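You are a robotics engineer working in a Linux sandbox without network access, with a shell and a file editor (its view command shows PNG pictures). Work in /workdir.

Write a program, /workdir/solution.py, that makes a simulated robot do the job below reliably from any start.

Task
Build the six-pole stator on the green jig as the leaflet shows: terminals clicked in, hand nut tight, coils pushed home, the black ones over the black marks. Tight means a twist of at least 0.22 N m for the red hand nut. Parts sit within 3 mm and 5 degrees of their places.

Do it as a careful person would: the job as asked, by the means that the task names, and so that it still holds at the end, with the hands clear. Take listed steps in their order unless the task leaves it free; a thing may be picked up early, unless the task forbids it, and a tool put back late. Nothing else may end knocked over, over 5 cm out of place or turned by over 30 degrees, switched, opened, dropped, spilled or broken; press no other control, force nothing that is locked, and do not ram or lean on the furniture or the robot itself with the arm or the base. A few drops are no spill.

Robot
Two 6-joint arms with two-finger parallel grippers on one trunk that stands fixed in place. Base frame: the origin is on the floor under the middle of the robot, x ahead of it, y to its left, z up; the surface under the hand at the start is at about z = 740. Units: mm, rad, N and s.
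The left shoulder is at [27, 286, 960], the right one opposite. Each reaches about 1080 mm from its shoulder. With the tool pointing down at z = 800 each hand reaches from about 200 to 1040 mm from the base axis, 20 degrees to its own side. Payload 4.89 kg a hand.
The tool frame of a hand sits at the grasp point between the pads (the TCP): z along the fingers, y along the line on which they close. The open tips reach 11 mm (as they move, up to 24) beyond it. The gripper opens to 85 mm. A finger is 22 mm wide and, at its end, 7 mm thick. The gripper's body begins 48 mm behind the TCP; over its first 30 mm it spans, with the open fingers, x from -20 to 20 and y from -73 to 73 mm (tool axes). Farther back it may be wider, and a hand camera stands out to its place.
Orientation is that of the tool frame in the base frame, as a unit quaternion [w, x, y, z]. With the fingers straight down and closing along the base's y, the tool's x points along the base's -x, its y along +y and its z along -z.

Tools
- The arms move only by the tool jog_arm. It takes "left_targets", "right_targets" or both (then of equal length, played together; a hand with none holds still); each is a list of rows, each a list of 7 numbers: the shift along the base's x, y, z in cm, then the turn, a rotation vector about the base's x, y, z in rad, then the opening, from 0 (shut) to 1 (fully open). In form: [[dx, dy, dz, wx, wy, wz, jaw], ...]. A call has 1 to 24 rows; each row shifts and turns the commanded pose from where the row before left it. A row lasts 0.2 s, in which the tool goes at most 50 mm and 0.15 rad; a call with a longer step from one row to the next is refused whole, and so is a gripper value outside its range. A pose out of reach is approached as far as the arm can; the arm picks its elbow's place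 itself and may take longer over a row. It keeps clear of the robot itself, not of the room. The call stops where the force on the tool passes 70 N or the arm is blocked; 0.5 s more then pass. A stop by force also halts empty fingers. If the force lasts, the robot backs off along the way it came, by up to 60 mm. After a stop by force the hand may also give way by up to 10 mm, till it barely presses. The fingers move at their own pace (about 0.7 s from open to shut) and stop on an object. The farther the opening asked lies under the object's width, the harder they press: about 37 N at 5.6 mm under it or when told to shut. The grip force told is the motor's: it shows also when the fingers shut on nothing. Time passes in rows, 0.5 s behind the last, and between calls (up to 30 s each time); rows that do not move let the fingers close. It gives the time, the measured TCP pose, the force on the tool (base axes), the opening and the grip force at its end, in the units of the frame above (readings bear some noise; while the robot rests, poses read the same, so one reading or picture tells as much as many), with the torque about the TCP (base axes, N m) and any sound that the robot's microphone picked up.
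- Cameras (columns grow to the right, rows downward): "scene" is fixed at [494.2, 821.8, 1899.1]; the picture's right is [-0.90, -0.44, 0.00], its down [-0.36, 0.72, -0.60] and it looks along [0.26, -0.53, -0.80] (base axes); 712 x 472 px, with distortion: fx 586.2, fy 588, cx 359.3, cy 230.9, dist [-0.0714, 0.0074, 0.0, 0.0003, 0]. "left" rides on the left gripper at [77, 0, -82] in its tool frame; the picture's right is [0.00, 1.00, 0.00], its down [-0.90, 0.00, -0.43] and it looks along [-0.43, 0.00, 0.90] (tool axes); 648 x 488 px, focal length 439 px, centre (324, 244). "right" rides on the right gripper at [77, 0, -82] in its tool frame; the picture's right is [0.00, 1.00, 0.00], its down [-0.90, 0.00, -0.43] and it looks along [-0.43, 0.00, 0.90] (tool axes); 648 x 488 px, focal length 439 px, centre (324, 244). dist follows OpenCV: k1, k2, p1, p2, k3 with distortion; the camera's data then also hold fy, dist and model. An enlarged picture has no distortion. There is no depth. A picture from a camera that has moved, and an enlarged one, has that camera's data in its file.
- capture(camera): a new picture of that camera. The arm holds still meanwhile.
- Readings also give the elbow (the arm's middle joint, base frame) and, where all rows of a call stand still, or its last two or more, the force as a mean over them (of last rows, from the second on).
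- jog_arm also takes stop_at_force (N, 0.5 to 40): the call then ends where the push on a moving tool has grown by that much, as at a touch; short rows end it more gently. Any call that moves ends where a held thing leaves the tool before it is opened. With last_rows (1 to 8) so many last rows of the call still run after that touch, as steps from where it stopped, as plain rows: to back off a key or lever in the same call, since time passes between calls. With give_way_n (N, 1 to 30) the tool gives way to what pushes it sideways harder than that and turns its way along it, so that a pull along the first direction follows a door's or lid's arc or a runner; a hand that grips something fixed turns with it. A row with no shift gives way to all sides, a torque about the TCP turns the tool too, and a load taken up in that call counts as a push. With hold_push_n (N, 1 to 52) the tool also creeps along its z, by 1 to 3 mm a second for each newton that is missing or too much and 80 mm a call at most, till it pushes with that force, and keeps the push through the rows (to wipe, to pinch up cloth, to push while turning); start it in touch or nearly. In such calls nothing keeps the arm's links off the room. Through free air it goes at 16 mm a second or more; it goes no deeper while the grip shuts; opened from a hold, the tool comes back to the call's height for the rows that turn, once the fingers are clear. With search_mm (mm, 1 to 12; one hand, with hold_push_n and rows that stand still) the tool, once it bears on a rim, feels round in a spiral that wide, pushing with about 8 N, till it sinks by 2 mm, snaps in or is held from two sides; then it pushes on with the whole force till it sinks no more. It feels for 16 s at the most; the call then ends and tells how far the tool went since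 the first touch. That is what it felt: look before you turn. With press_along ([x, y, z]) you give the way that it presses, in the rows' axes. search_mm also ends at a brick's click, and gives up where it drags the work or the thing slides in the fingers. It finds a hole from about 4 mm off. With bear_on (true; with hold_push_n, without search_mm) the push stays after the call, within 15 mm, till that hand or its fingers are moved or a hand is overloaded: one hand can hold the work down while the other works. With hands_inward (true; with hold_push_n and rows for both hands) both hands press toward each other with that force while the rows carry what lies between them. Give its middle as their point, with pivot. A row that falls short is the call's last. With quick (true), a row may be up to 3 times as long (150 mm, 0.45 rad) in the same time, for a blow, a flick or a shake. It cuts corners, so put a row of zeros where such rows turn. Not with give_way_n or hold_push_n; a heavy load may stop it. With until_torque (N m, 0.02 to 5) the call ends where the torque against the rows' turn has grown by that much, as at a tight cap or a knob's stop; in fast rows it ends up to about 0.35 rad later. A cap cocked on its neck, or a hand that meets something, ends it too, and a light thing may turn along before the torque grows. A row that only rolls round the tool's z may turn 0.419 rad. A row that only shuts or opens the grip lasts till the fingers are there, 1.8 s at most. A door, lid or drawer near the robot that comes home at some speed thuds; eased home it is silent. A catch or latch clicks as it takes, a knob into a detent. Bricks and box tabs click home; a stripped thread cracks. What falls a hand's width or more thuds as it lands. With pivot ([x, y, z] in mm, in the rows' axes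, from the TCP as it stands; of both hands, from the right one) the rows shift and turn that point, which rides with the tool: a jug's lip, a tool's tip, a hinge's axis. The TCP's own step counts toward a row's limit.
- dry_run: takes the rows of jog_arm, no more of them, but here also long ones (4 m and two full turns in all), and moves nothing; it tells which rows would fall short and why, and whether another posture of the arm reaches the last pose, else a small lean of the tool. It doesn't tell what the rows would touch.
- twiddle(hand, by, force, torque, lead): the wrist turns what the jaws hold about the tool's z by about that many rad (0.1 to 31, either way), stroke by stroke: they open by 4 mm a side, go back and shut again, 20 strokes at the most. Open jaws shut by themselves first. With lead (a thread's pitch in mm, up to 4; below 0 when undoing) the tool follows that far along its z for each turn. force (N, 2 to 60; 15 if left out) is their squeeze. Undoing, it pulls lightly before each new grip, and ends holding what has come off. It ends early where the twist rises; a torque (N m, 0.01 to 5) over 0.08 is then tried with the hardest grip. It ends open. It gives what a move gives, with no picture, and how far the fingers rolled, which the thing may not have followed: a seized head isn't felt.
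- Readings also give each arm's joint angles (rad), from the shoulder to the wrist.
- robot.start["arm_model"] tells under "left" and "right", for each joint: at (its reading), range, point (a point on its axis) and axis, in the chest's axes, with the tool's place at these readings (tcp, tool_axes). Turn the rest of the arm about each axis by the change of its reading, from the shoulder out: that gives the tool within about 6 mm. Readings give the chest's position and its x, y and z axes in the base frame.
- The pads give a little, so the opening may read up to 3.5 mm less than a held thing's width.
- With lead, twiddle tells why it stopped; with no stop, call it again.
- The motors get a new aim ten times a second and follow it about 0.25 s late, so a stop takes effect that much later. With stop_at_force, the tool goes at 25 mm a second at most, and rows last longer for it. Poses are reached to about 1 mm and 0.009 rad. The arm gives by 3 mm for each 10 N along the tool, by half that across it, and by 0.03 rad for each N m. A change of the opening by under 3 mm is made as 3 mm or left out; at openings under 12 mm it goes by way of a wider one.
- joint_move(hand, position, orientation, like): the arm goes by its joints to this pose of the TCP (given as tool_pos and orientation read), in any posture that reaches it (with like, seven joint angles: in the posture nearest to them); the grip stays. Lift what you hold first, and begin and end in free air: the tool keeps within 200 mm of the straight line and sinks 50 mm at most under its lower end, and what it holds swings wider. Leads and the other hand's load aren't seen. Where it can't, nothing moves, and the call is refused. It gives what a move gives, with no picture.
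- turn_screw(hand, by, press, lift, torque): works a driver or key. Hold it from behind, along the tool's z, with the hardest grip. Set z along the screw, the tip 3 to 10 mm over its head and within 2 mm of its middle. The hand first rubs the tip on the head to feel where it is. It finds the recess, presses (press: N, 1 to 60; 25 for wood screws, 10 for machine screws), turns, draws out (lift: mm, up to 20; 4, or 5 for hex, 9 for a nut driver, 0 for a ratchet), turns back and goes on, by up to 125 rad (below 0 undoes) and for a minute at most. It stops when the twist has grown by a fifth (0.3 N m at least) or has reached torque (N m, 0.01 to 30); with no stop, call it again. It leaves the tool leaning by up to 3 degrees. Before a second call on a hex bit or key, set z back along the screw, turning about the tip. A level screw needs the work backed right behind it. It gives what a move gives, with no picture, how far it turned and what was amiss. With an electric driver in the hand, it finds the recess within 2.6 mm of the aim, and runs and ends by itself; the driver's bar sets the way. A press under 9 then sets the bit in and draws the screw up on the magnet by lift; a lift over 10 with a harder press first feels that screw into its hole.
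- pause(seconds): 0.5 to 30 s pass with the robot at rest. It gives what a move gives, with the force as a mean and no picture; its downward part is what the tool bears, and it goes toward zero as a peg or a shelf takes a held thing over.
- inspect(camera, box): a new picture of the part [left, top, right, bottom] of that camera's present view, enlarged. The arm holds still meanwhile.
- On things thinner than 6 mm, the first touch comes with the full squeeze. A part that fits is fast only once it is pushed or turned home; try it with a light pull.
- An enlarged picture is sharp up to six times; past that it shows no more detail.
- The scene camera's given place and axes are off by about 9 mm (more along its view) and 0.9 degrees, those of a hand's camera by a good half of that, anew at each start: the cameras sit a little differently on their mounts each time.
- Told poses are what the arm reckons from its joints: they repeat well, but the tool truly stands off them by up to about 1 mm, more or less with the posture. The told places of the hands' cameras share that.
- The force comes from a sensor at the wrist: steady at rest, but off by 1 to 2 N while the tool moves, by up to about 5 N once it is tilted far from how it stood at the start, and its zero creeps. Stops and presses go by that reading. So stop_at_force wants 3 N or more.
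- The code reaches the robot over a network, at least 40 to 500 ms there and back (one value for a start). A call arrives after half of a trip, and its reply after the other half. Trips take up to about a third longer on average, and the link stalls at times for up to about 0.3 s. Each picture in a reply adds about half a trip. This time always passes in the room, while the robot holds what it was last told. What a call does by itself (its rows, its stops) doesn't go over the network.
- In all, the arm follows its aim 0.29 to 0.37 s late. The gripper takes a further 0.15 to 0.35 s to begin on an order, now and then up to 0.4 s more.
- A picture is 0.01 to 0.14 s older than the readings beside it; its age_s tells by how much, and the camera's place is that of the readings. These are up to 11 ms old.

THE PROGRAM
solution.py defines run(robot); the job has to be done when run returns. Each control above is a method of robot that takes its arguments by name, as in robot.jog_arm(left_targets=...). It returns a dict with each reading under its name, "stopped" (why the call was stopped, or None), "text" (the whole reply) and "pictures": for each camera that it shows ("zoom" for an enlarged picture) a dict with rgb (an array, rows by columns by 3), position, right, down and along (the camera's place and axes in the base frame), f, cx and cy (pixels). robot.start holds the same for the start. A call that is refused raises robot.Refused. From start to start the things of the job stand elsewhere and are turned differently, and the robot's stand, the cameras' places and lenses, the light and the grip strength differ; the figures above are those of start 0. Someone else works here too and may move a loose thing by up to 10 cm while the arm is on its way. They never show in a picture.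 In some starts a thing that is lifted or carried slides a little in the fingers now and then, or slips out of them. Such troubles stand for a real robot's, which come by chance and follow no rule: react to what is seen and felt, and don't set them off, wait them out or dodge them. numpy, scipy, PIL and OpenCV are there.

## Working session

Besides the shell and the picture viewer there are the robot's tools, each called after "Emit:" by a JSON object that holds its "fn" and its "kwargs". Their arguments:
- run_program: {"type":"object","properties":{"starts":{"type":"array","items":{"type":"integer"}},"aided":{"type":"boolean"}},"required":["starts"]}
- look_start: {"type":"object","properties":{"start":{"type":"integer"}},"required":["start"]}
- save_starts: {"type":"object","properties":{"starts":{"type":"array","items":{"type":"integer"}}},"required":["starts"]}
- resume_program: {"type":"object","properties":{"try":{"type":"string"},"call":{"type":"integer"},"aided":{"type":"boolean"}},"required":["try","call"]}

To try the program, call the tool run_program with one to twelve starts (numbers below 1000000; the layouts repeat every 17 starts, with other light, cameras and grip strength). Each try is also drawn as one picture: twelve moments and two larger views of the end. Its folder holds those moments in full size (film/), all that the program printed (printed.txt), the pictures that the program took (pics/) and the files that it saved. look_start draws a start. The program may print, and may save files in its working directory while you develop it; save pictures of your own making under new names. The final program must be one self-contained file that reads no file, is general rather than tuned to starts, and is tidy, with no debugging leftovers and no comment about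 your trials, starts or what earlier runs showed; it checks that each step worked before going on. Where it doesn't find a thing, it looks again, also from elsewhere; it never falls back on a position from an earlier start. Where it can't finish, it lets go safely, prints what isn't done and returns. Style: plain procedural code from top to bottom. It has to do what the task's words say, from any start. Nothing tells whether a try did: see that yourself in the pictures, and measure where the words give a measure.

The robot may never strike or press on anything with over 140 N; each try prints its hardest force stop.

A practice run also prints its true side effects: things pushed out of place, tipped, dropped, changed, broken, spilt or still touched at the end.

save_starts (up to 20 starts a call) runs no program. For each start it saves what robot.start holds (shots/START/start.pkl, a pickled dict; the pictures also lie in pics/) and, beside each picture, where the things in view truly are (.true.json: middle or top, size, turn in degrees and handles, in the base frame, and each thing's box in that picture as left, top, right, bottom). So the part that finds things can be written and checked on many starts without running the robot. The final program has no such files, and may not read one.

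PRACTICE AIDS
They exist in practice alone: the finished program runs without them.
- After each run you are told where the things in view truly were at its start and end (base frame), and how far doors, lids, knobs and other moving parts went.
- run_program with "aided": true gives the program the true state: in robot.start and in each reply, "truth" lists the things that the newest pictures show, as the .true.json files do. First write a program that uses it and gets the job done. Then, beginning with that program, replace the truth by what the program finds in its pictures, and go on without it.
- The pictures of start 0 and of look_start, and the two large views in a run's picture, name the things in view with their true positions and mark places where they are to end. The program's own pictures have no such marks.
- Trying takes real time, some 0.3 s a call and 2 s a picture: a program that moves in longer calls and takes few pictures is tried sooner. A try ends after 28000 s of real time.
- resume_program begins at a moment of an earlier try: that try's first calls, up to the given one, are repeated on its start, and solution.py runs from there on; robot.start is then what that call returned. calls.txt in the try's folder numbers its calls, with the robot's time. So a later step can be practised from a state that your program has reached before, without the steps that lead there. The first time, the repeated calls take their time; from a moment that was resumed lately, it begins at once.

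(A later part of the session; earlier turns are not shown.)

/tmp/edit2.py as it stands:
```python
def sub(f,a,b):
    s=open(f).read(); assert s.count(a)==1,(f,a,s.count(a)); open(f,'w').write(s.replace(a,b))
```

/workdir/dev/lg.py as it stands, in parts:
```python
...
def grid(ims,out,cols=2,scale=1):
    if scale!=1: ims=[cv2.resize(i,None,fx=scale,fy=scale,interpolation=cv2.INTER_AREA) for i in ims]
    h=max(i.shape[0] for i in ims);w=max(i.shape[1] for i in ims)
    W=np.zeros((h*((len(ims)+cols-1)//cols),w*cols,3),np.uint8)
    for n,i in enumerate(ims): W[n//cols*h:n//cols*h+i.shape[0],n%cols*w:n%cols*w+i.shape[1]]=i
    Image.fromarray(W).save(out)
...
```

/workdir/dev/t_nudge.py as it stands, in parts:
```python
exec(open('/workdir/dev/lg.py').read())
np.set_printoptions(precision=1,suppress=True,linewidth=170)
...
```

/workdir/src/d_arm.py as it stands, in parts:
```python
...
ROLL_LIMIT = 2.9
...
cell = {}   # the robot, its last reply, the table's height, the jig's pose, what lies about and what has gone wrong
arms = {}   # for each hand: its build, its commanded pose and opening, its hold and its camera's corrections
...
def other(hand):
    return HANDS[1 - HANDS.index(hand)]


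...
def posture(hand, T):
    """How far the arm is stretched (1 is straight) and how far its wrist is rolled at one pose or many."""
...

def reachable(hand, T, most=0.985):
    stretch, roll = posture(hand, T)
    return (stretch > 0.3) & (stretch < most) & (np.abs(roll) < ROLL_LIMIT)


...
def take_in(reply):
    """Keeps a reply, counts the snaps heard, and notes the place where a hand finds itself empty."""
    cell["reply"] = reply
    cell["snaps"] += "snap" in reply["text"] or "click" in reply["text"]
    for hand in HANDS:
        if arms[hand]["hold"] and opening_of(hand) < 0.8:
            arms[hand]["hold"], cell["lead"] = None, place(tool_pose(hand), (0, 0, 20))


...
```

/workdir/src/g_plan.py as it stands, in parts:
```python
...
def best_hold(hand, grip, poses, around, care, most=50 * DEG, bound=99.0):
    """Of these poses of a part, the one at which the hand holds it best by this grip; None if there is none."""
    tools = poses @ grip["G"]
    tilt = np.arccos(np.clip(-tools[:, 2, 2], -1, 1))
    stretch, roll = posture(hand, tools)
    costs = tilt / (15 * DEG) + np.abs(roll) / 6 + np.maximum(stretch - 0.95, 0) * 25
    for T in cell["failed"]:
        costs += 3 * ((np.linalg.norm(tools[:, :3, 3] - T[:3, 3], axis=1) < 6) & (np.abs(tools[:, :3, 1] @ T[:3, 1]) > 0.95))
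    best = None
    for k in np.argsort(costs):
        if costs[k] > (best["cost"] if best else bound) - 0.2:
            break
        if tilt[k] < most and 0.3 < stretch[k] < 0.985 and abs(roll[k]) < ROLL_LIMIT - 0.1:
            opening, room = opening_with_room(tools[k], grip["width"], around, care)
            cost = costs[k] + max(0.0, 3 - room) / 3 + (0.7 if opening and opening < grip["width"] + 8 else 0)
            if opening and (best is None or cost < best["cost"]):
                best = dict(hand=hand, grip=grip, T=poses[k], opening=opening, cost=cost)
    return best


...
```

```bash
cd /workdir && cat src/i_build.py; cat dev/dbg.py dev/drop.py dev/sum.py dev/tr.sh dev/res.sh dev/mk.sh dev/lg.py; cat /tmp/edit2.py
```

```text
# ----------------------------------------------------------------------------
# Building. A step gives a part's seat in the jig's frame, the way in the seat's
# frame from which it comes, and at what distances it is let go and first meets
# the work.
# ----------------------------------------------------------------------------

NUT_TORQUE = 0.3


def steps():
    def step(kind, seat, release, entry, way=Z):
        return dict(kind=kind, seat=seat, release=release, entry=entry, way=way)

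    return ([step("pack", pose(k * PACK_HEIGHT * Z), 2.0, MANDREL_TOP - k * PACK_HEIGHT) for k in range(3)]
            + [step("rivet", pose(hole + (STACK_TOP - 20) * Z), 9.0, 20.0) for hole in RIVET_HOLES]
            + [step("plate", pose(STACK_TOP * Z), 0.0, MANDREL_TOP - STACK_TOP)]
            + [step("terminal", pose(hole + (PLATE_TOP - 5) * Z), 0.0, 5.0) for hole in TERMINAL_HOLES]
            + [step("collar", pose(PLATE_TOP * Z), 6.0, STUD_TOP - PLATE_TOP),
               step("nut", pose(COLLAR_TOP * Z), STUD_TOP - COLLAR_TOP - 2, STUD_TOP - COLLAR_TOP)]
            + [step("copper coil" if angle % 180 else "black coil", spin(angle * DEG) @ pose((38, 0, STACK_TOP / 2)), 7.0, 25.0, X)
               for angle in (0, 180, 60, 120, 240, 300)])


def seat_in(view, step, cover):
    """The step's seat as this view shows the work that is to take the part."""
    taker = {"rivet": "pack", "terminal": "plate", "black coil": "pack", "copper coil": "pack"}.get(step["kind"])
    base = [part for part in cell["built"] if part["kind"] == taker][-1:]
    shape, T = (SHAPES[taker], base[0]["T"]) if base else (JIG, cell["jig"])
    cover = cover + slabs_of([part for part in cell["built"] if not base or part is not base[0]])
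    cover += jig_slabs() if base else []
    found, share = fit([view], shape, T, (1.0, 1.0, 0.5, 0.002, 0.002, 0.02 if base else 0.005), (1.6, 1.0, 0.6, 0.4, 0.3), cover)
    return (found @ inverse(T) if share > 0.4 else np.eye(4)) @ cell["jig"] @ step["seat"]


def line_up(step, hold):
    """Brings the part just before its seat, by looking at both. Returns the tool's pose for the seated part."""
    hand, kind = hold["hand"], step["kind"]
    variant = pose(-step["way"] * step["release"]) @ inverse(cell["jig"] @ step["seat"]) @ hold["T"]
    before = pose(step["way"] * (step["entry"] + 4.0))
    seat, G = cell["jig"] @ step["seat"], hold["grip"]["G"]
    arrived = travel(hand, lifted(seat @ before @ variant @ G, TRAVEL_HEIGHT))
    G = true_grip(hold, kind) if arrived and holding(hold) else None
    if G is None:
        return None
    sync(hand)
    for attempt in range(4):
        target = seat @ before @ variant @ G
        if not reachable(hand, target, 0.995):
            return None
        rise = max(0.0, arms[hand]["aim"][2, 3] - target[2, 3]) if attempt == 0 else 0.0
        if feel_to(hand, [shifted(target, rise * Z), target], 6.0, 5.0) > 3.0 or not holding(hold):
            return None
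        view = look(hand, place(seat, MIDDLES[kind] + step["way"] * step["entry"] * 0.7), max(SIZES[kind] + 12, 34))
        T, share = held_pose(view, kind, G)
        if share < 0.45:
            return None
        G = inverse(T) @ view["tool"]
        seat = seat_in(view, step, slabs_of([dict(kind=kind, T=T)]))
        sync(hand)
        miss = inverse(seat @ before @ variant) @ T
        if np.linalg.norm(np.cross(miss[:3, 3], variant[:3, :3].T @ step["way"])) < 1.2 and gap(miss, np.eye(4))[1] < 2.5 * DEG:
            break
    return seat @ variant @ G


def way_of(step):
    return (cell["jig"] @ step["seat"])[:3, :3] @ step["way"]


def slide_in(step, hold):
    """Slides the held part on to where it can be let go. Returns whether it got there."""
    hand, way = hold["hand"], way_of(step)
    for attempt in range(3):
        seated = line_up(step, hold)
        if seated is None:
            return False
        beyond, force = {"terminal": (9.0, 26.0), "plate": (2.0, 6.0), "nut": (4.0, 4.0)}.get(step["kind"], (0.0, 8.0))
        short = feel_to(hand, [shifted(seated, way * (step["entry"] + 1.0)), shifted(seated, way * (step["release"] - beyond))],
                        force, 1.2) - beyond
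        if not holding(hold):
            return False
        if short < (2.5 if step["kind"] == "nut" else 1.5):
            return True
        jog(hand, [shifted(seated, way * (step["entry"] + 4.0))], step=4.0)
    return False


def seated_gap(hand, step):
    """How far the part is short of its seat and how askew, as the hand's camera sees it; None if it doesn't show there."""
    kind, nominal = step["kind"], cell["jig"] @ step["seat"]
    view = look(hand, place(nominal, MIDDLES[kind]), max(SIZES[kind] + 12, 34))
    seat = seat_in(view, step, slabs_of([dict(kind=kind, T=nominal)]))
    cover = slabs_of([part for part in cell["built"] if not np.allclose(part["T"], nominal)]) + jig_slabs()
    turns = spins(360) if kind != "nut" else [spin(a * DEG) for a in range(0, 60, 4)]
    guesses = [seat @ pose(step["way"] * d) @ S for d in np.arange(0, step["entry"], 1.5) for S in turns]
    spread = (*(0.3 + 1.2 * step["way"]), 0.02, 0.02, 0.03)
    results = seek(view, SHAPES[kind], guesses, 0.3, 0.4, cover)[:3]
    T, share = best_of(fit([view], SHAPES[kind], T, spread, (1.0, 0.6, 0.4, 0.3), cover, seat[:3, :3])
                       for T in guesses[:1] + [T for _, T in results])
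    askew = math.acos(min(1.0, (T[:3, :3] @ step["way"]) @ (seat[:3, :3] @ step["way"])))
    return ((T - seat)[:3, 3] @ way_of(step), askew) if share > 0.55 else None


def look_at_seat(hand, step):
    """Like seated_gap, but goes on to look from other sides if the part doesn't show."""
    seen = hand and seated_gap(hand, step)
    point = place(cell["jig"] @ step["seat"], MIDDLES[step["kind"]])
    for hand, swing in (("left", 0.0), ("right", 0.0)):
        T = not seen and viewing_pose(hand, point, 210, 0.0, 0.1, swing)
        if T is not None and not seen and travel(hand, T, FULL_OPENING):
            seen = seated_gap(hand, step)
    return seen


def tighten(hand):
    """Runs the nut down the stud and makes it tight. Returns whether the twist was reached."""
    arms[hand]["hold"] = None
    for _ in range(6):
        take_in(cell["robot"].twiddle(hand=hand, by=31, force=15, torque=NUT_TORQUE, lead=1.25))
        sync(hand)
        arms[hand]["opening"] = opening_of(hand)
        if cell["reply"]["stopped"]:
            return "torque asked" in cell["reply"]["stopped"]
    return False


def press_home(step, short):
    """Pushes a coil along its pole, with the fingers astride the pole, or another part down. Returns the hand or None."""
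    kind, seat, way = step["kind"], cell["jig"] @ step["seat"], way_of(step)
    if "coil" in kind:
        opening, force, pushes = 16.0, 32.0, [pose((21, 0, tip_reach(16) - 4), DOWN) @ S for S in spins(180)]
    else:
        top = POINTS[kind][:, 2].max()
        opening, force = {"pack": (62.0, 10.0), "plate": (38.0, 10.0), "collar": (14.0, 10.0), "rivet": (0.0, 12.0)}.get(kind, (0.0, 30.0))
        pushes = [spin(a * DEG) @ pose((0, 0, top + tip_reach(opening)), DOWN) for a in range(30, 390, 60 if kind == "pack" else 30)]
    fixed = surroundings()[0]
    options = [(clearance(fixed, place(seat @ G, gripper_points(opening)), 3.0) - 0.3 * abs(posture(hand, seat @ G)[1]), hand, G)
               for hand in HANDS for G in pushes if reachable(hand, seat @ G) and reachable(hand, shifted(seat @ G, way * (short + 6)))]
    if not options:
        return None
    _, hand, G = max(options, key=lambda option: option[0] + (option[1] == "left"))
    if travel(hand, shifted(seat @ G, way * (short + 6)), opening, JIG_HEIGHT + 70):
        feel_to(hand, [shifted(seat @ G, -way * force * (0.25 if "coil" in kind else 0.5))], force, 1.2)
        jog(hand, [shifted(seat @ G, way * 4)], step=1.5)
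    move_by(hand, (HOVER + 10) * Z)
    sync(hand)
    return hand


def finish(step, hand, snaps):
    """Looks whether the part sits, and presses it home if it doesn't. Returns whether it does in the end."""
    kind = step["kind"]
    for pressed in range(3):
        seen = look_at_seat(hand, step)
        if not seen:
            return False
        short, askew = seen
        if kind == "terminal" and cell["snaps"] == snaps and not pressed:
            short = max(short, 3.0)
        if short < (2.3 if kind == "rivet" or pressed == 2 else 1.2) and askew < (4.5 if pressed == 2 else 3) * DEG:
            return True
        hand = pressed < 2 and kind != "nut" and press_home(step, max(short, 1.0))
        if not hand:
            return False


def seat_part(step, hold):
    """Brings the held part into its seat and makes it fast. Returns whether it sits."""
    hand, kind, snaps = hold["hand"], step["kind"], cell["snaps"]
    if not slide_in(step, hold):
        if arms[hand]["hold"]:
            cell["failed"].append(hold["T"] @ hold["grip"]["G"])
            return False
        fell_in = kind != "nut" and math.dist(cell["lead"][:2], (cell["jig"] @ step["seat"])[:2, 3]) < 35
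        return fell_in and finish(step, None, snaps)
    tight = kind != "nut" or tighten(hand)
    let_go(hold)
    cell["lead"] = cell["jig"][:3, 3]
    if "coil" in kind:
        hand = press_home(step, step["release"]) or hand
    return finish(step, hand, snaps) and tight


def do_step(step):
    """Finds a part for the step and builds it in, trying anew after any mishap. Returns whether it sits."""
    kind = step["kind"]
    for attempt in range(14):
        part = find_part(kind)
        if part is None:
            return False
        use, how = plan(part, step)
        if use is None:
            part["share"] = 0.6 - 0.01 * attempt
        elif use == "nudge":
            nudge(part, *how)
        elif pick_up(part, how[0]):
            if use == "shift":
                set_down(kind, how[1])
            elif (len(how) == 2 or hand_over(kind, *how)) and seat_part(step, how[-1]):
                cell["built"].append(dict(kind=kind, T=cell["jig"] @ step["seat"]))
                cell.update(lead=None, failed=[])
                return True
        free_hands(kind)
    return False


def run(robot):
    set_up(robot)
    if not locate_jig():
        print("Not done: the jig wasn't found.")
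        return
    survey()
    for step in steps():
        if not do_step(step):
            print("Not done:", step["kind"])
            break
    else:
        print("The stator is built.")
    for hand in HANDS:
        park(hand)


# ---- development logging (not part of the final program) ----
import pickle as _pk, time as _tm, sys as _sys, os as _os
from PIL import Image as _Im
np.set_printoptions(precision=2,suppress=True,linewidth=200)
_D=dict(depth=0,n=0,calls=0,log=None,last=None)
def _p(*a):
    if _D['log'] is None: _D['log']=open('trace.txt','w')
    print(' '*_D['depth']+' '.join(str(x) for x in a),file=_D['log'],flush=True)
def _ps(T):
    J=cell['jig'] if cell.get('jig') is not None else np.eye(4)
    return f"{T[:3,3].round(2)} r{(turn_of(T[:3,:3])/DEG).round(1)}"
def _s(x):
    if isinstance(x,np.ndarray) and x.shape==(4,4): return _ps(x)
    if isinstance(x,np.ndarray) and x.size>6: return 'arr'
    if isinstance(x,dict) and 'grip' in x:
        T=x['T']@x['grip']['G']; G=x['grip']['G']
        return f"<{x.get('hand')} w{x['grip']['width']} o{x.get('opening')} c{x.get('cost',0):.1f} tilt{math.degrees(math.acos(min(1,-T[2,2]))):.0f} tool{T[:3,3].round()} G{G[:3,3].round(1)}>"
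    if isinstance(x,dict) and 'seat' in x: return f"<step {x['kind']} {x['seat'][:3,3].round()}>"
    if isinstance(x,dict) and 'kind' in x: return f"<{x['kind']} {middle_of(x).round(1)} up{x['T'][2,:3].round(2)} s{x.get('share',0):.2f} rise{x.get('rise',0):.2f}>"
    if isinstance(x,dict) and 'rgb' in x: return f"view{x.get('id')}"
    if isinstance(x,(tuple,list)): return '('+', '.join(_s(y) for y in x[:4])+')'
    if isinstance(x,dict): return '{}'
    if isinstance(x,float): return f'{x:.2f}'
    return str(x)
def _trace(name,args=True):
    f=globals().get(name)
    if f is None: return
    def g(*a,**k):
        _p(f"> {name}",*([_s(x) for x in a] if args else []),f"t={cell['reply'].get('time_s')} call={_D['calls']}"); _D['depth']+=1; t=_tm.process_time()
        try: r=f(*a,**k)
        finally: _D['depth']-=1
        _p(f"< {name}",_s(r),f"cpu{_tm.process_time()-t:.0f}"); return r
    globals()[name]=g
for _n in _os.environ.get('TR','locate_jig survey examine pick_up true_grip set_down hand_over line_up slide_in seated_gap tighten press_home finish search do_step stray_on_work nudge check_all').split(): _trace(_n)
for _n in 'best_move best_handover best_shift best_nudge'.split(): _trace(_n,False)
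_look=look
def look(*a,**k):
    v=_look(*a,**k); v['id']=_D['n']; _D['n']+=1; v['call']=_D['calls']; return v
_fit=fit
def fit(views,shape,start,spread,*a,**k):
    T,share=_fit(views,shape,start,spread,*a,**k)
    who=_sys._getframe(1).f_code.co_qualname.split('.')[0]
    if who in('triangulated','pick_up','held_pose','hand_over','seat_in','seated_gap','keyed') or who.startswith('see_'):
        name=[n for n,s in SHAPES.items() if s is shape]; name=name[0] if name else 'jig' if shape is JIG else 'shape'
        if who!='keyed' and not(who=='triangulated' and len(views)==1):
            _p(f"fit[{who}] {name} v{views[-1].get('id')} share {share:.2f} moved {(T-start)[:3,3].round(2)} {(turn_of(T[:3,:3]@start[:3,:3].T)/DEG).round(1)}")
        cover=k.get('cover',a[1] if len(a)>1 else ())
        for v in views:
            best=v.setdefault('marks',{})
            if share>best.get(name,(-1,))[0]:
                best[name]=(share,project(v,place(T,visible_edges(v,shape,T,cover)[0]))[0])
                im=np.ascontiguousarray(v['rgb']).copy()
                for i,(sh,px) in enumerate(best.values()):
                    for u,w in px: cv2.circle(im,(int(u*16),int(w*16)),10,[(255,0,255),(0,255,255),(0,255,0)][i%3],-1,cv2.LINE_AA,4)
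                cv2.putText(im,f"v{v.get('id')} {who} "+' '.join(f'{n} {b[0]:.2f}' for n,b in best.items()),(4,16),0,.55,(255,255,0),2)
                _os.makedirs('ov',exist_ok=True); _Im.fromarray(im).save(f"ov/{v.get('id'):03d}.jpg",quality=85)
    return T,share
_run=run
def run(robot):
    for name in('jog_arm','twiddle','capture','inspect','pause','joint_move'):
        def w(f=getattr(robot,name),name=name,**k):
            r=f(**k); _D['calls']+=1
            if name in('capture','inspect'): return r
            h='left' if 'left_targets' in k or k.get('hand')=='left' else 'right'
            extra=[l for l in r['text'].split('\n') if not l.startswith(('time_s','left_','right_','chest','left joints','right joints'))]
            opts={a:b for a,b in k.items() if 'targets' not in a}
            if opts or extra or r['stopped'] or (name=='jog_arm' and len(k[h+'_targets'])==1):
                _p(f"#{_D['calls']} {name} {h} {opts} pos{r[h+'_tool_pos']} F{r[h+'_contact_force']} M{r[h+'_wrist_torque']} open {r[h+'_opening']} g{r[h+'_gripper_force']} stop={r['stopped']}",' | '.join(extra))
            return r
        setattr(robot,name,w)
    _do=globals()['do_step']
    def do_step(step):
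        _os.makedirs('st',exist_ok=True)
        strip=lambda L:[{k:v for k,v in p.items() if k!='seen'} for p in L]
        _pk.dump(dict(arms=arms,table=cell['table'],jig=cell['jig'],parts=strip(cell['parts']),built=strip(cell['built']),fix=_D.get('fix'),calls=_D['calls']),open(f"st/{len(cell['built']):02d}.pkl",'wb'))
        if not cell['built']:
            for p in cell['parts']: _p('known',_s(p))
        return _do(step)
    globals()['do_step']=do_step
    _add=globals()['add_fixture']
    def add_fixture(shape,T):
        n=[k for k in('JIG','LEAFLET','RACK','PEDESTAL') if globals()[k] is shape][0]; _D.setdefault('fix',[]).append((n,T)); _p('fixture',n,_ps(T)); _add(shape,T)
    globals()['add_fixture']=add_fixture
    if 'RESUME' in globals():
        st=_pk.loads(RESUME)
        def _set_up(robot):
            cell.update(robot=robot,reply=robot.start,parts=[dict(p,seen=None) for p in st['parts']],fixtures=[],built=st['built'],table=st['table'],jig=st['jig'],snaps=0,lead=None,failed=[])
            arms.update(st['arms']); _D['calls']=st['calls']
            for n,T in st['fix']: add_fixture(globals()[n],T)
            if 'pictures' not in robot.start or 'left' not in robot.start['pictures']: robot.start['pictures']={h:robot.capture(camera=h)['pictures'][h] for h in HANDS}
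            cell['reply']=robot.pause(seconds=0.5)
        _steps=steps
        globals().update(set_up=_set_up,locate_jig=lambda:True,survey=lambda:None,steps=lambda:_steps()[len(st['built']):globals().get('UNTIL',99)])
    _run(robot)
_stray=stray_on_work
def stray_on_work(kind,hand,swing):
    tv=globals()['two_views']
    def two(h,p,r):
        V=tv(h,p,r); globals()['two_views']=tv
        strip=lambda L:[{k:v for k,v in p.items() if k!='seen'} for p in L]
        _os.makedirs('stray',exist_ok=True)
        _pk.dump(dict(kind=kind,views=[{k:v[k] for k in('rgb','f','centre','hand','tool','T','id')} for v in V],jig=cell['jig'],table=cell['table'],built=strip(cell['built']),parts=strip(cell['parts']),fix=_D.get('fix'),arms=arms),open(f"stray/{V[0]['id']:03d}.pkl",'wb'))
        return V
    globals()['two_views']=two
    try: return _stray(kind,hand,swing)
    finally: globals()['two_views']=tv

# dev only: lets go of parts over the jig once, to practise recovery
import random as _rd
_slide=slide_in; _dropped=set()
def slide_in(step,hold):
    n=len(cell['built']); _rd.seed(int(cell['jig'][0,3]*1000)+n)
    if n not in _dropped and _rd.random()<DROP_P:
        _dropped.add(n); hand=hold['hand']; T=lifted(hold['T']@hold['grip']['G'],TRAVEL_HEIGHT)
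        T=shifted(T,_rd.uniform(0,55)*heading(_rd.uniform(0,6.3)))
        if travel(hand,T) and holding(hold):
            _p('! dropping',step['kind'],(place(T,(0,0,20))-cell['jig'][:3,3]).round())
            h=arms[hand]['hold']; release(hand,hold['grip']['width']+8); arms[hand]['hold']=h; set_opening(hand,0)
            return False
        return False
    return _slide(step,hold)
DROP_P=0.35
import sys,re,glob
for d in sys.argv[1:]:
    L=open(d+'/trace.txt').read().split('\n'); print('==',d, open(d+'/printed.txt').read().strip()[-200:].replace('\n',' / '))
    step=None;n=-1
    for i,l in enumerate(L):
        s=l.strip()
        if s.startswith('> do_step'): n+=1; step=f"{n}:"+s.split('<step ')[1].split(' [')[0]
        why=None
        if re.match(r'< (pick_up|hand_over|slide_in|finish|tighten|do_step) False',s) or re.match(r'< (examine|true_grip|seated_gap|search|press_home) None',s) or s.startswith('> search') or s.startswith('> nudge') or s.startswith('< stray_on') or s.startswith('< best_nudge') or s.startswith('!'): why=s[:110]
        m=re.match(r'< seated_gap \((\S+), (\S+)\)',s)
        if m and (abs(float(m[1]))>(2 if 'rivet' in step else 1.1) or float(m[2])>0.05): why=s
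        if s.startswith('#') and 'stop=' in s:
            st=s.split('stop=')[1]
            if (not st.startswith('None') and 'changed by as much' not in st and 'torque asked' not in st) or ('heard' in st and 'heard: snap' not in st) or (st.startswith('None') and len(st)>8 and 'heard: snap' not in st and 'fingers rolled' not in st):
                why=s.split(' {')[0]+' '+re.search(r'pos\[.*?\]',s)[0]+' '+re.search(r'open \S+',s)[0]+' '+re.sub(r'stopped in (row \d+) \((\w+) hand\)',r'\1 \2',st.split('; the commanded')[0])[:90]
        if why: print(f' L{i+1} [{step}]',why)
#!/bin/bash
# tr.sh RUN from to
sed -n "$2,$3p" /workdir/runs/$1/trace.txt | awk '/fit\[triangulated\]|fit\[seated_gap\]|fit\[held_pose\]/{k=$1; for(i=1;i<=NF;i++) if($i=="share"){s=$(i+1); v=$(i-1)}; if(k==pk&&v==pv){printf " %s",s} else {if(pk!="")print ""; printf "   %s %s %s",k,v,s}; pk=k;pv=v;next} {if(pk!="")print ""; pk=""; print}' | grep -v -E "^ *> (best_|true_grip|line_up|slide_in|seated_gap|finish|free_hands)|< free_hands|< best_(move|handover) None" | sed -e 's/jog_arm //; s/stop_at_force/sf/; s/ M\[[^]]*\]//; s/stop=None//; s/; the commanded pose.*heard/ heard/; s/; the commanded pose.*//' | cut -c1-${4:-190}
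#!/bin/bash
# res.sh RUN STEP [UNTIL]: solution.py that resumes before that step; prints the call number
cd /workdir; python3 - "$@" <<'P'
import sys,pickle,base64
b=open(f'runs/{sys.argv[1]}/st/{int(sys.argv[2]):02d}.pkl','rb').read()
open('/tmp/res.py','w').write(f"\nimport base64\nRESUME=base64.b64decode('{base64.b64encode(b).decode()}')\nUNTIL={sys.argv[3] if len(sys.argv)>3 else 99}\n")
print('call',pickle.loads(b)['calls'])
P
dev/mk.sh dev/dbg.py /tmp/res.py
#!/bin/bash
cd /workdir; cat src/[a-y]_*.py "$@" > solution.py; python3 -c "import solution"
import sys,pickle,glob,time
sys.path.insert(0,'/workdir')
for f in sorted(glob.glob('/workdir/src/[a-y]_*.py')): exec(open(f).read())
from PIL import Image
def loadlog(s):
    d=pickle.load(open(f'/workdir/runs/00{7 if s<9 else 8}_start{s}/log.pkl','rb'))
    for v in d['survey']:
        v['T']=v['tool']@CAMERA_MOUNT@d['mount'][v['hand']]; v['fingers']=finger_slabs(v['tool'],85)
    d['things']={t['name']:t for t in d['truth']}
    return d
def overlay(view,items,k=1,cover=()):
    im=cv2.resize(np.ascontiguousarray(view['rgb']),None,fx=k,fy=k,interpolation=cv2.INTER_CUBIC)
    for shape,T in items:
        P,_=visible_edges(view,shape,T,cover)
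        for u,v in (project(view,place(T,P))[0]+0.5)*k-0.5: cv2.circle(im,(int(u*16),int(v*16)),12,(255,0,255),-1,cv2.LINE_AA,4)
    return im
def grid(ims,out,cols=2,scale=1):
    if scale!=1: ims=[cv2.resize(i,None,fx=scale,fy=scale,interpolation=cv2.INTER_AREA) for i in ims]
    h=max(i.shape[0] for i in ims);w=max(i.shape[1] for i in ims)
    W=np.zeros((h*((len(ims)+cols-1)//cols),w*cols,3),np.uint8)
    for n,i in enumerate(ims): W[n//cols*h:n//cols*h+i.shape[0],n%cols*w:n%cols*w+i.shape[1]]=i
    Image.fromarray(W).save(out)
def loadstate(f):
    st=pickle.load(open(f,'rb'))
    cell.update(parts=[dict(p,seen=None) for p in st['parts']],fixtures=[],built=st['built'],table=st['table'],jig=st['jig'],snaps=0,lead=None,failed=[])
    arms.update(st['arms'])
    for a in arms.values(): a.setdefault('hold',None)
    for n,T in st['fix']: add_fixture(globals()[n],T)
    for v in st.get('views',[]): v['fingers']=finger_slabs(v['tool'],85)
    return st
def sub(f,a,b):
    s=open(f).read(); assert s.count(a)==1,(f,a,s.count(a)); open(f,'w').write(s.replace(a,b))
```

```bash
cd /workdir && cp /tmp/edit2.py dev/edit2.py; grep -n "stop=" runs/012_start14/trace.txt | grep -v "stop=None" | grep -v "changed by as much" | cut -c1-330 | head -20; echo; grep -n "stop=" runs/012_start13/trace.txt | grep -v "stop=None" | grep -v "changed by as much" | cut -c1-330 | head; ls runs/012_start14 runs/012_start14/stray; ls runs
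```

```text
444:  #285 jog_arm right {} pos[427.6, 419.5, 934.2] F[1.6, -4.9, -1.2] M[0.42, 0.17, -0.07] open 85.0 g0.1 stop=stopped in row 22 (right hand): the force on the tool passed its limit at 78 N (the readings are from after the stop) (hand on the other arm); the commanded pose is now the measured one stops so far: 1, the hardest at

823:  #513 twiddle right {'hand': 'right', 'by': 31, 'force': 15, 'torque': 0.3, 'lead': 1.25} pos[669.8, 49.7, 853.3] F[0.9, -0.8, 0.4] M[0.09, 0.14, -0.01] open 48.0 g0.1 stop=the twist at the wrist rose to the torque asked for fingers rolled: 4.014 | strokes: 4 | stopped: the twist at the wrist rose to the torque asked for
1222:  #785 jog_arm right {} pos[429.7, 420.3, 940.8] F[1.6, -1.5, 0.9] M[0.14, 0.19, 0.02] open 84.8 g0.2 stop=stopped in row 22 (left hand): the force on the tool passed its limit at 111 N (the readings are from after the stop) (hand on the other arm); the commanded pose is now the measured one stops so far: 1, the hardest at 
runs/012_start14:
calls.txt
film
film.png
ov
pics
printed.txt
solution.py
st
stray
trace.txt

runs/012_start14/stray:
059.pkl
062.pkl
065.pkl
068.pkl
128.pkl
131.pkl
134.pkl
157.pkl
171.pkl
177.pkl
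180.pkl
183.pkl
002_start0
003_start0
004_start0
005_start0
006_start0
006_start6
007_start0
007_start1
007_start2
007_start3
007_start4
007_start5
007_start6
007_start7
007_start8
008_start10
008_start11
008_start12
008_start13
008_start14
008_start15
008_start16
008_start9
009_start0
010_start0
011_start1
011_start2
011_start3
011_start4
011_start5
011_start6
012_start10
012_start11
012_start12
012_start13
012_start14
012_start7
012_start8
012_start9
```

```bash
cd /workdir && for s in 7 8 9 10 11 12 13 14; do echo "== $s: $(ls runs/012_start$s/stray 2>/dev/null | tr '\n' ' ')"; grep -n -E "^ *! dropping" runs/012_start$s/trace.txt | tr -s ' ' | tr '\n' ';'; echo; done
cat > /tmp/v1.py <<'E'
exec(open('/workdir/dev/lg.py').read())
ims=[]
for a in sys.argv[2:]:
    s,n=a.split(':')
    st=pickle.load(open(f'/workdir/runs/012_start{s}/stray/{int(n):03d}.pkl','rb'))
    for v in st['views']:
        im=np.ascontiguousarray(v['rgb']).copy(); cv2.putText(im,f"{a} {st['kind']}",(4,20),0,.7,(255,255,0),2); ims.append(im)
grid(ims,sys.argv[1],4,0.62)
E
```

```text
== 7: 044.pkl 047.pkl 053.pkl 059.pkl 062.pkl 065.pkl 071.pkl 074.pkl 080.pkl 086.pkl 089.pkl 092.pkl 095.pkl 109.pkl 112.pkl 118.pkl 124.pkl 127.pkl 133.pkl 139.pkl 142.pkl 148.pkl 154.pkl 157.pkl 163.pkl 169.pkl 172.pkl 175.pkl 178.pkl 192.pkl 195.pkl 201.pkl 204.pkl 
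115: ! dropping pack [24. -6. 89.];
== 8: 037.pkl 043.pkl 046.pkl 049.pkl 082.pkl 085.pkl 088.pkl 091.pkl 
81: ! dropping pack [ 9. -15. 89.];
== 9: 105.pkl 108.pkl 111.pkl 114.pkl 128.pkl 134.pkl 140.pkl 143.pkl 
424: ! dropping terminal [-10. 23. 89.];
== 10: 037.pkl 040.pkl 043.pkl 046.pkl 070.pkl 073.pkl 076.pkl 079.pkl 
79: ! dropping pack [ 6. 6. 89.];
== 11: 051.pkl 054.pkl 057.pkl 060.pkl 

== 12: 062.pkl 065.pkl 071.pkl 074.pkl 094.pkl 097.pkl 104.pkl 110.pkl 113.pkl 116.pkl 129.pkl 135.pkl 142.pkl 145.pkl 148.pkl 151.pkl 174.pkl 184.pkl 190.pkl 193.pkl 207.pkl 
190: ! dropping rivet [-6. 12. 89.];
== 13: 065.pkl 068.pkl 096.pkl 198.pkl 204.pkl 210.pkl 213.pkl 232.pkl 238.pkl 241.pkl 244.pkl 282.pkl 285.pkl 288.pkl 
227: ! dropping rivet [-27. -17. 89.];324: ! dropping plate [ 0. -0. 89.];367: ! dropping terminal [ 15. -14. 89.];547: ! dropping terminal [29. 3. 89.];675: ! dropping terminal [-35. -21. 89.];929: ! dropping copper coil [ 36. -22. 89.];1067: ! dropping copper coil [62. -1. 89.];
== 14: 059.pkl 062.pkl 065.pkl 068.pkl 128.pkl 131.pkl 134.pkl 157.pkl 171.pkl 177.pkl 180.pkl 183.pkl 
190: ! dropping rivet [ 0. -33. 89.];
```

```bash
cd /workdir && python3 /tmp/v1.py /tmp/a.png 7:44 8:37 10:37 11:51 9:105 12:62 13:198 14:59
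```

```text
(no output)
```

View /tmp/a.png

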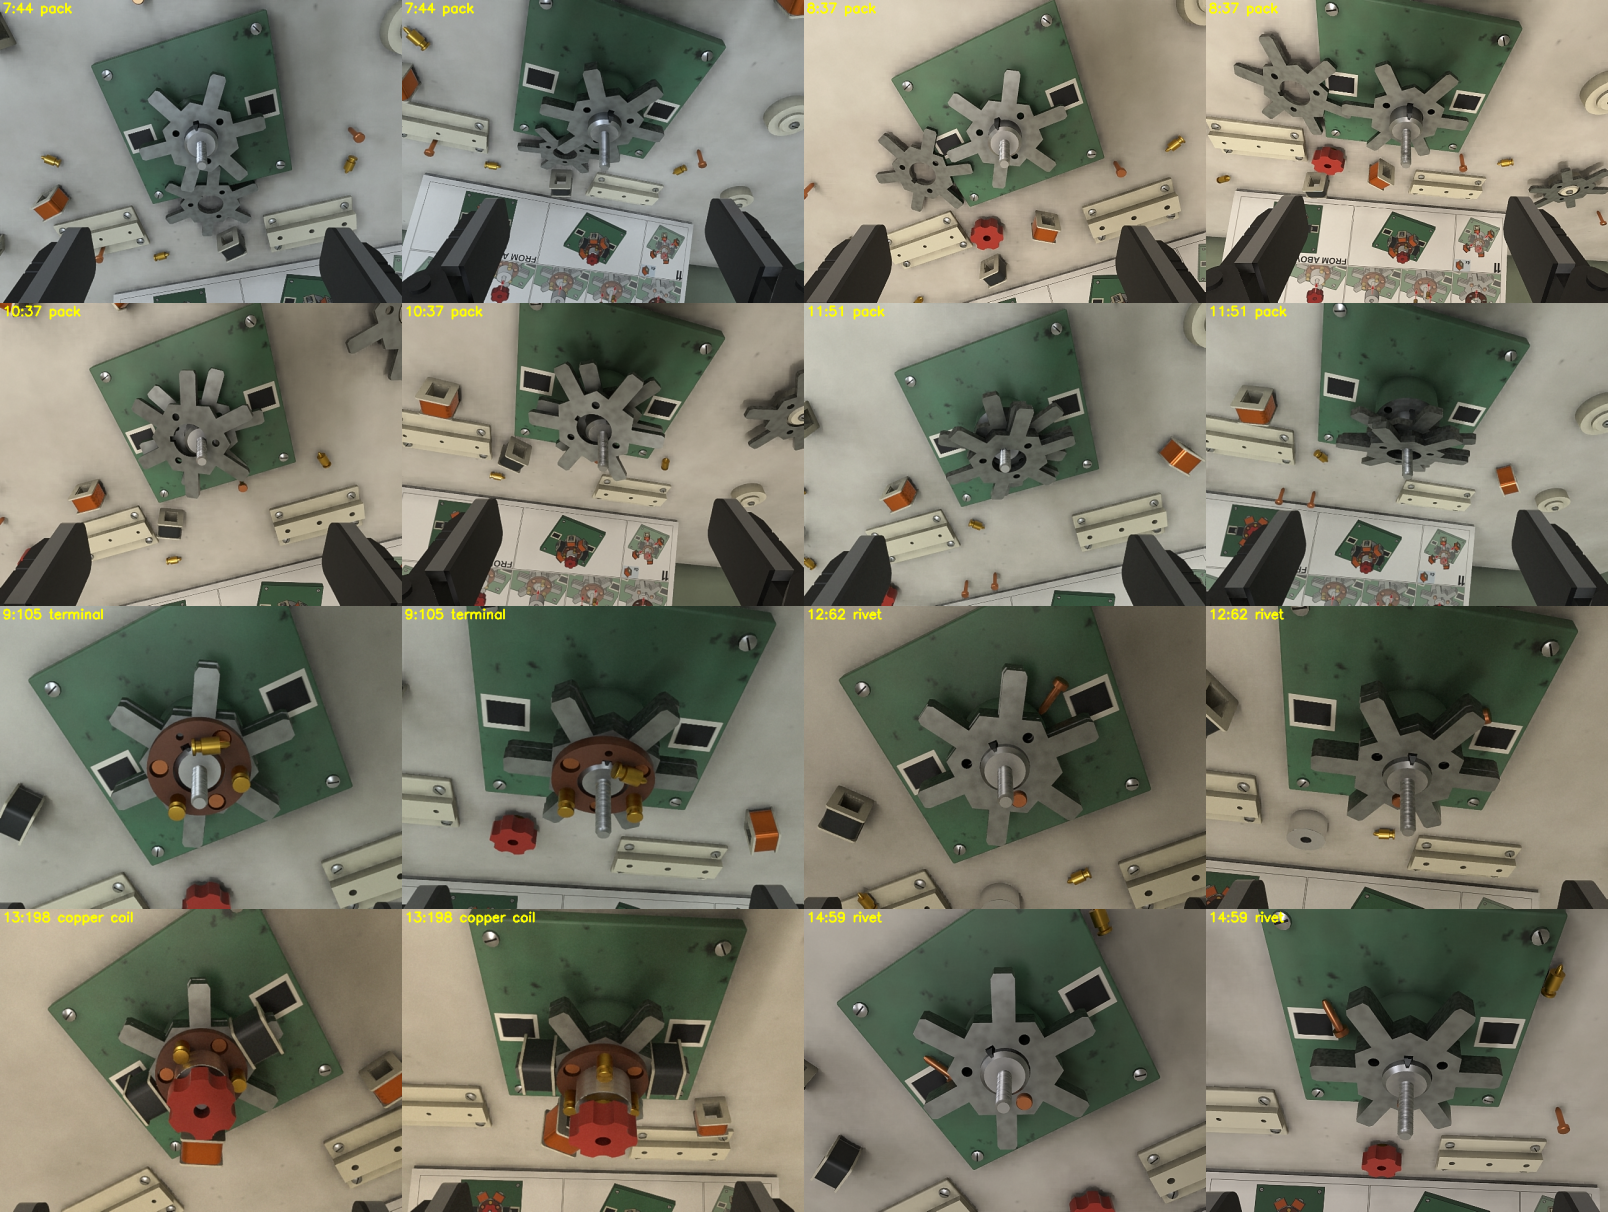

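```bash
cd /workdir && dev/tr.sh 012_start10 79 135 170; echo ======; dev/tr.sh 012_start9 424 470 170; echo =====; dev/tr.sh 012_start8 81 125 170
```

```text
 ! dropping pack [ 6.  6. 89.]
 #82 left {} pos[826.7, 156.6, 889.9] F[1.1, 0.1, 0.1] open 72.8 g0.0  
 #83 left {} pos[826.7, 156.6, 889.9] F[1.0, 0.1, 0.2] open 0.0 g23.9  
   fit[seat_in] jig v34 share 0.72 moved [ 0.2  -0.03 -0.03] [-0.   0.1  0. ]
   fit[seated_gap] v34 0.15 0.17 0.16 0.16
  < seated_gap None cpu0
   fit[seat_in] jig v35 share 0.77 moved [-0.12 -0.12 -0.08] [ 0.   0.1 -0. ]
   fit[seated_gap] v35 0.14 0.10 0.14 0.12
  < seated_gap None cpu0
 < finish False cpu1
 > search pack [826.53 154.97 870.46] t=210.8 call=88
  > stray_on_work pack left 0.00 t=220.5 call=91
  < stray_on_work None cpu9
  > stray_on_work pack right 0.00 t=237.8 call=97
   fit[triangulated] v41 0.40 0.43 0.39 0.31
  < stray_on_work None cpu11
  > stray_on_work pack left -1.00 t=271.9 call=105
  < stray_on_work None cpu9
  > stray_on_work pack right 1.00 t=293.2 call=111
   fit[triangulated] v47 0.36 0.36 0.35 0.33 0.31 0.37 0.29
  < stray_on_work None cpu11
 < search None cpu49
 > examine <pack [789.5 333.9 757.6] up[-0.  0.  1.] s0.86 rise0.00> t=336.0 call=123
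   fit[triangulated] v53 0.89 0.89 0.89
 < examine <pack [789.9 333.4 757.7] up[ 0. -0.  1.] s1.00 rise0.00> cpu2
 < best_move (<left w64.6 o77.6 c0.1 tilt0 tool[790. 333. 773.] G[ 0.   0.  17.6]>, <left w64.6 o77.6 c0.8 tilt0 tool[820. 149. 806.] G[ 0.   0.  17.6]>) cpu0
 > pick_up <pack [789.9 333.4 757.7] up[ 0. -0.  1.] s1.00 rise0.00> <left w64.6 o77.6 c0.1 tilt0 tool[790. 333. 773.] G[ 0.   0.  17.6]> t=345.0 call=128
  fit[pick_up] pack v54 share 0.92 moved [0.04 0.25 0.23] [0. 0. 0.]
  #131 left {'sf': 5.0} pos[790.2, 335.2, 773.1] F[0.5, -0.5, 0.7] open 78.4 g0.0  
  #132 left {} pos[790.2, 335.3, 773.4] F[0.1, -0.5, 3.4] open 64.8 g28.7  
  #133 left {'sf': 15.0} pos[789.8, 335.2, 803.0] F[0.7, -0.3, -1.4] open 64.8 g28.5  
 < pick_up True cpu0
   fit[held_pose] v55 0.94
======
 ! dropping terminal [-10.  23.  89.]
 #278 left {} pos[609.7, 172.6, 890.5] F[-0.6, 0.0, -0.3] open 17.5 g0.1  
 #279 left {} pos[609.7, 172.6, 890.5] F[-0.9, -0.3, -0.4] open 0.0 g32.8  
   fit[seat_in] plate v102 share 0.90 moved [-1.   0.2  1. ] [-0.  -0.   1.3]
   fit[seated_gap] v102 0.19 0.20 0.18 0.18
  < seated_gap None cpu0
   fit[seat_in] plate v103 share 0.83 moved [-0.83 -0.27  0.58] [ 0.  -0.   1.3]
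   fit[seated_gap] v103 0.29 0.32 0.29 0.26
  < seated_gap None cpu0
 < finish False cpu0
 > search terminal [610.12 173.55 870.77] t=631.9 call=284
  > stray_on_work terminal left 0.00 t=640.2 call=287
   fit[triangulated] v106 0.39 0.42 0.46 0.41 0.49 0.40 0.39 0.41 0.41 0.39 0.36 0.34 0.31 0.34 0.36 0.23
  < stray_on_work None cpu11
  > stray_on_work terminal right 0.00 t=658.9 call=293
   fit[triangulated] v109 0.42 0.56 0.51 0.67 0.83 0.47 0.43 0.29
=====
 ! dropping pack [  9. -15.  89.]
 #82 left {} pos[779.4, 85.2, 890.3] F[-0.1, 0.7, -0.2] open 72.7 g0.1  
 #83 left {} pos[779.4, 85.2, 890.2] F[0.1, 0.4, -0.5] open 0.0 g17.3  
   fit[seat_in] jig v34 share 0.93 moved [-0.   -0.2  -0.01] [-0.  0.  0.]
   fit[seated_gap] v34 0.30 0.37 0.34 0.35
  < seated_gap None cpu0
   fit[seat_in] jig v35 share 0.87 moved [-0.18 -0.06 -0.07] [-0.  0.  0.]
   fit[seated_gap] v35 0.31 0.39 0.37 0.36
  < seated_gap None cpu0
 < finish False cpu1
 > search pack [780.09  86.46 870.54] t=219.8 call=88
  > stray_on_work pack left 0.00 t=229.6 call=91
   fit[triangulated] v38 0.57 0.46 0.38 0.62
   > examine <pack [789.3   1.6 752. ] up[0.09 0.17 0.98] s0.00 rise0.00> t=236.2 call=95
   fit[triangulated] v41 0.49 0.47 0.35 0.53 0.29
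   < examine None cpu6
  < stray_on_work None cpu17
  > stray_on_work pack right 0.00 t=263.0 call=102
  < stray_on_work None cpu9
  > stray_on_work pack left -1.00 t=296.8 call=110
   fit[triangulated] v47 0.38 0.42 0.40 0.38 0.52 0.40 0.38 0.39 0.40
```

```bash
cd /workdir && mkdir -p dev/old/v2 && cp src/*.py dev/old/v2/ && python3 - <<'E'
exec(open('/workdir/dev/edit2.py').read())
sub('src/d_arm.py','''def reachable(hand, T, most=0.985):
    stretch, roll = posture(hand, T)
    return (stretch > 0.3) & (stretch < most) & (np.abs(roll) < ROLL_LIMIT)
''','''def reachable(hand, T, most=0.985, roll_limit=ROLL_LIMIT):
    """Whether the arm can take the pose, or each of many, and stay clear of where the other hand is parked."""
    stretch, roll = posture(hand, T)
    across = T[..., 1, 3] * np.sign(arms[other(hand)]["base"][1])
    return (stretch > 0.3) & (stretch < most) & (np.abs(roll) < roll_limit) & (across < 80 + 0.4 * T[..., 0, 3])
''')
sub('src/g_plan.py','''    best = None
    for k in np.argsort(costs):
        if costs[k] > (best["cost"] if best else bound) - 0.2:
            break
        if tilt[k] < most and 0.3 < stretch[k] < 0.985 and abs(roll[k]) < ROLL_LIMIT - 0.1:
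''','''    best, possible = None, (tilt < most) & reachable(hand, tools, roll_limit=ROLL_LIMIT - 0.1)
    for k in np.argsort(costs):
        if costs[k] > (best["cost"] if best else bound) - 0.2:
            break
        if possible[k]:
''')
sub('src/d_arm.py','''    cell["snaps"] += "snap" in reply["text"] or "click" in reply["text"]
''','''    cell["snaps"] += "snap" in reply["text"] or "click" in reply["text"]
    if "left the tool" in (reply["stopped"] or ""):
        cell["reply"] = dict(cell["robot"].pause(seconds=1.0), stopped=reply["stopped"])
''')
E
grep -n "left the tool" runs/012_start11/trace.txt runs/011_start*/trace.txt | cut -c1-420; dev/tr.sh 012_start11 45 66 200; dev/tr.sh 012_start12 190 260 200 | grep -v "fit\["
```

```text
runs/012_start11/trace.txt:45:   #63 jog_arm left {} pos[720.0, 200.3, 890.1] F[-0.1, 0.7, -1.1] M[-0.12, -0.02, -0.01] open 23.1 g1.6 stop=stopped in row 14 (left hand): the held thing left the tool; the commanded pose is now the measured one stopped in row 14 (left hand): the held thing left the tool; the commanded pose is now the measured one
runs/011_start1/trace.txt:197:   #135 jog_arm left {} pos[685.1, 48.6, 890.9] F[0.5, 0.1, 0.3] M[-0.03, 0.09, 0.02] open 0.0 g23.8 stop=stopped in row 6 (left hand): the held thing left the tool; the commanded pose is now the measured one heard: thud | stopped in row 6 (left hand): the held thing left the tool; the commanded pose is now the measured one
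runs/011_start1/trace.txt:228:  #151 jog_arm right {'stop_at_force': 15.0} pos[713.4, 98.2, 795.8] F[0.2, -0.1, -0.2] M[0.03, 0.01, -0.01] open 0.0 g23.6 stop=stopped in row 7 (right hand): the held thing left the tool; the commanded pose is now the measured one stopped in row 7 (right hand): the held thing left the tool; the commanded pose is now the measured one
runs/011_start4/trace.txt:384:  #230 jog_arm left {} pos[508.4, 213.1, 951.3] F[0.0, -0.3, 0.1] M[0.07, 0.03, -0.01] open 21.2 g0.0 stop=stopped in row 16 (right hand): the held thing left the tool; the commanded pose is now the measured one heard: thud | stopped in row 16 (right hand): the held thing left the tool; the commanded pose is now the measured one
runs/011_start6/trace.txt:540:  #337 jog_arm right {} pos[582.6, -12.9, 858.3] F[-0.6, 0.5, -0.4] M[-0.07, -0.06, -0.02] open 0.0 g35.2 stop=stopped in row 10 (right hand): the held thing left the tool; the commanded pose is now the measured one heard: thud | stopped in row 10 (right hand): the held thing left the tool; the commanded pose is now the measured one
runs/011_start6/trace.txt:614:   #385 jog_arm right {} pos[778.2, -57.1, 890.1] F[0.1, 0.7, -0.4] M[-0.11, 0.02, -0.01] open 0.0 g35.2 stop=stopped in row 6 (right hand): the held thing left the tool; the commanded pose is now the measured one heard: thud | stopped in row 6 (right hand): the held thing left the tool; the commanded pose is now the measured one
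   #63 left {} pos[720.0, 200.3, 890.1] F[-0.1, 0.7, -1.1] open 23.1 g1.6 stop=stopped in row 14 (left hand): the held thing left the tool
  < line_up None cpu0
 < slide_in False cpu0
 > examine <pack [839.2 443.9 757.1] up[-0. -0.  1.] s0.88 rise0.00> t=151.8 call=63
   fit[triangulated] v29 0.88 0.88 0.88
 < examine <pack [839.3 444.1 757.2] up[ 0. -0.  1.] s1.00 rise-0.09> cpu2
 < best_move (<left w64.6 o77.6 c0.1 tilt0 tool[839. 444. 772.] G[ 0.   0.  17.6]>, <left w64.6 o77.6 c0.1 tilt0 tool[719. 199. 800.] G[ 0.   0.  17.6]>) cpu0
 > pick_up <pack [839.3 444.1 757.2] up[ 0. -0.  1.] s1.00 rise-0.09> <left w64.6 o77.6 c0.1 tilt0 tool[839. 444. 772.] G[ 0.   0.  17.6]> t=158.4 call=68
  fit[pick_up] pack v30 share 0.90 moved [-0.09 -0.06 -0.05] [-0. -0. -0.]
  #71 left {'sf': 5.0} pos[840.1, 443.9, 772.7] F[0.4, 0.5, 0.4] open 78.3 g0.0  
  #72 left {} pos[840.1, 443.9, 772.8] F[0.4, -0.1, 0.4] open 64.9 g24.6  
  #73 left {'sf': 15.0} pos[840.1, 444.0, 802.6] F[0.1, 1.0, -2.6] open 64.9 g24.5  
 < pick_up True cpu0
   fit[held_pose] v31 0.91
   < true_grip [ 0.12 -0.39 17.91] r[155.8 -89.7   0.3] cpu0
   #76 left {'sf': 6.0} pos[719.6, 198.9, 822.9] F[0.2, 0.3, -1.5] open 64.9 g24.8  
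 ! dropping rivet [-6. 12. 89.]
 #136 left {} pos[764.1, 110.8, 889.7] F[-0.1, -0.5, 0.3] open 17.9 g0.1  
 #137 left {} pos[764.1, 110.8, 889.8] F[-0.2, -0.8, 0.4] open 0.0 g17.3  
  < seated_gap None cpu0
  < seated_gap None cpu0
 < finish False cpu0
 > search rivet [763.45 110.94 869.65] t=294.3 call=142
  > examine <rivet [755.9 136.  756.4] up[0.99 0.   0.15] s0.71 rise0.00> t=302.9 call=145
  < examine <rivet [755.7 135.8 756.4] up[ 0.99 -0.01  0.15] s1.00 rise-0.71> cpu3
 < search <rivet [755.7 135.8 756.4] up[ 0.99 -0.01  0.15] s1.00 rise-0.71> cpu5
 < best_shift None cpu5
 < best_shift None cpu5
 < best_nudge (left, [735.   200.08 787.01] r[-49.8 120.3   7.9], [772.   200.08 787.01] r[-49.8 120.3   7.9]) cpu12
 > nudge <rivet [755.7 135.8 756.4] up[ 0.99 -0.01  0.15] s1.00 rise-0.71> left [735.   200.08 787.01] r[-49.8 120.3   7.9] [772.   200.08 787.01] r[-49.8 120.3   7.9] t=310.4 call=150
  #152 left {'sf': 4.0} pos[735.6, 200.9, 788.0] F[-5.0, -2.4, -1.9] open 0.0 g16.9  
  #153 left {'sf': 10.0} pos[771.7, 200.9, 788.1] F[-5.3, -2.0, -2.4] open 0.0 g16.5  
  #154 left {'sf': 10.0} pos[742.4, 184.0, 817.0] F[-4.6, -1.9, -2.6] open 0.0 g16.7  
 < nudge None cpu0
 > search rivet [792.75 135.82 756.41] t=351.8 call=154
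  > stray_on_work rivet left 0.00 t=356.2 call=156
  < stray_on_work None cpu9
  > stray_on_work rivet right 0.00 t=372.6 call=162
```

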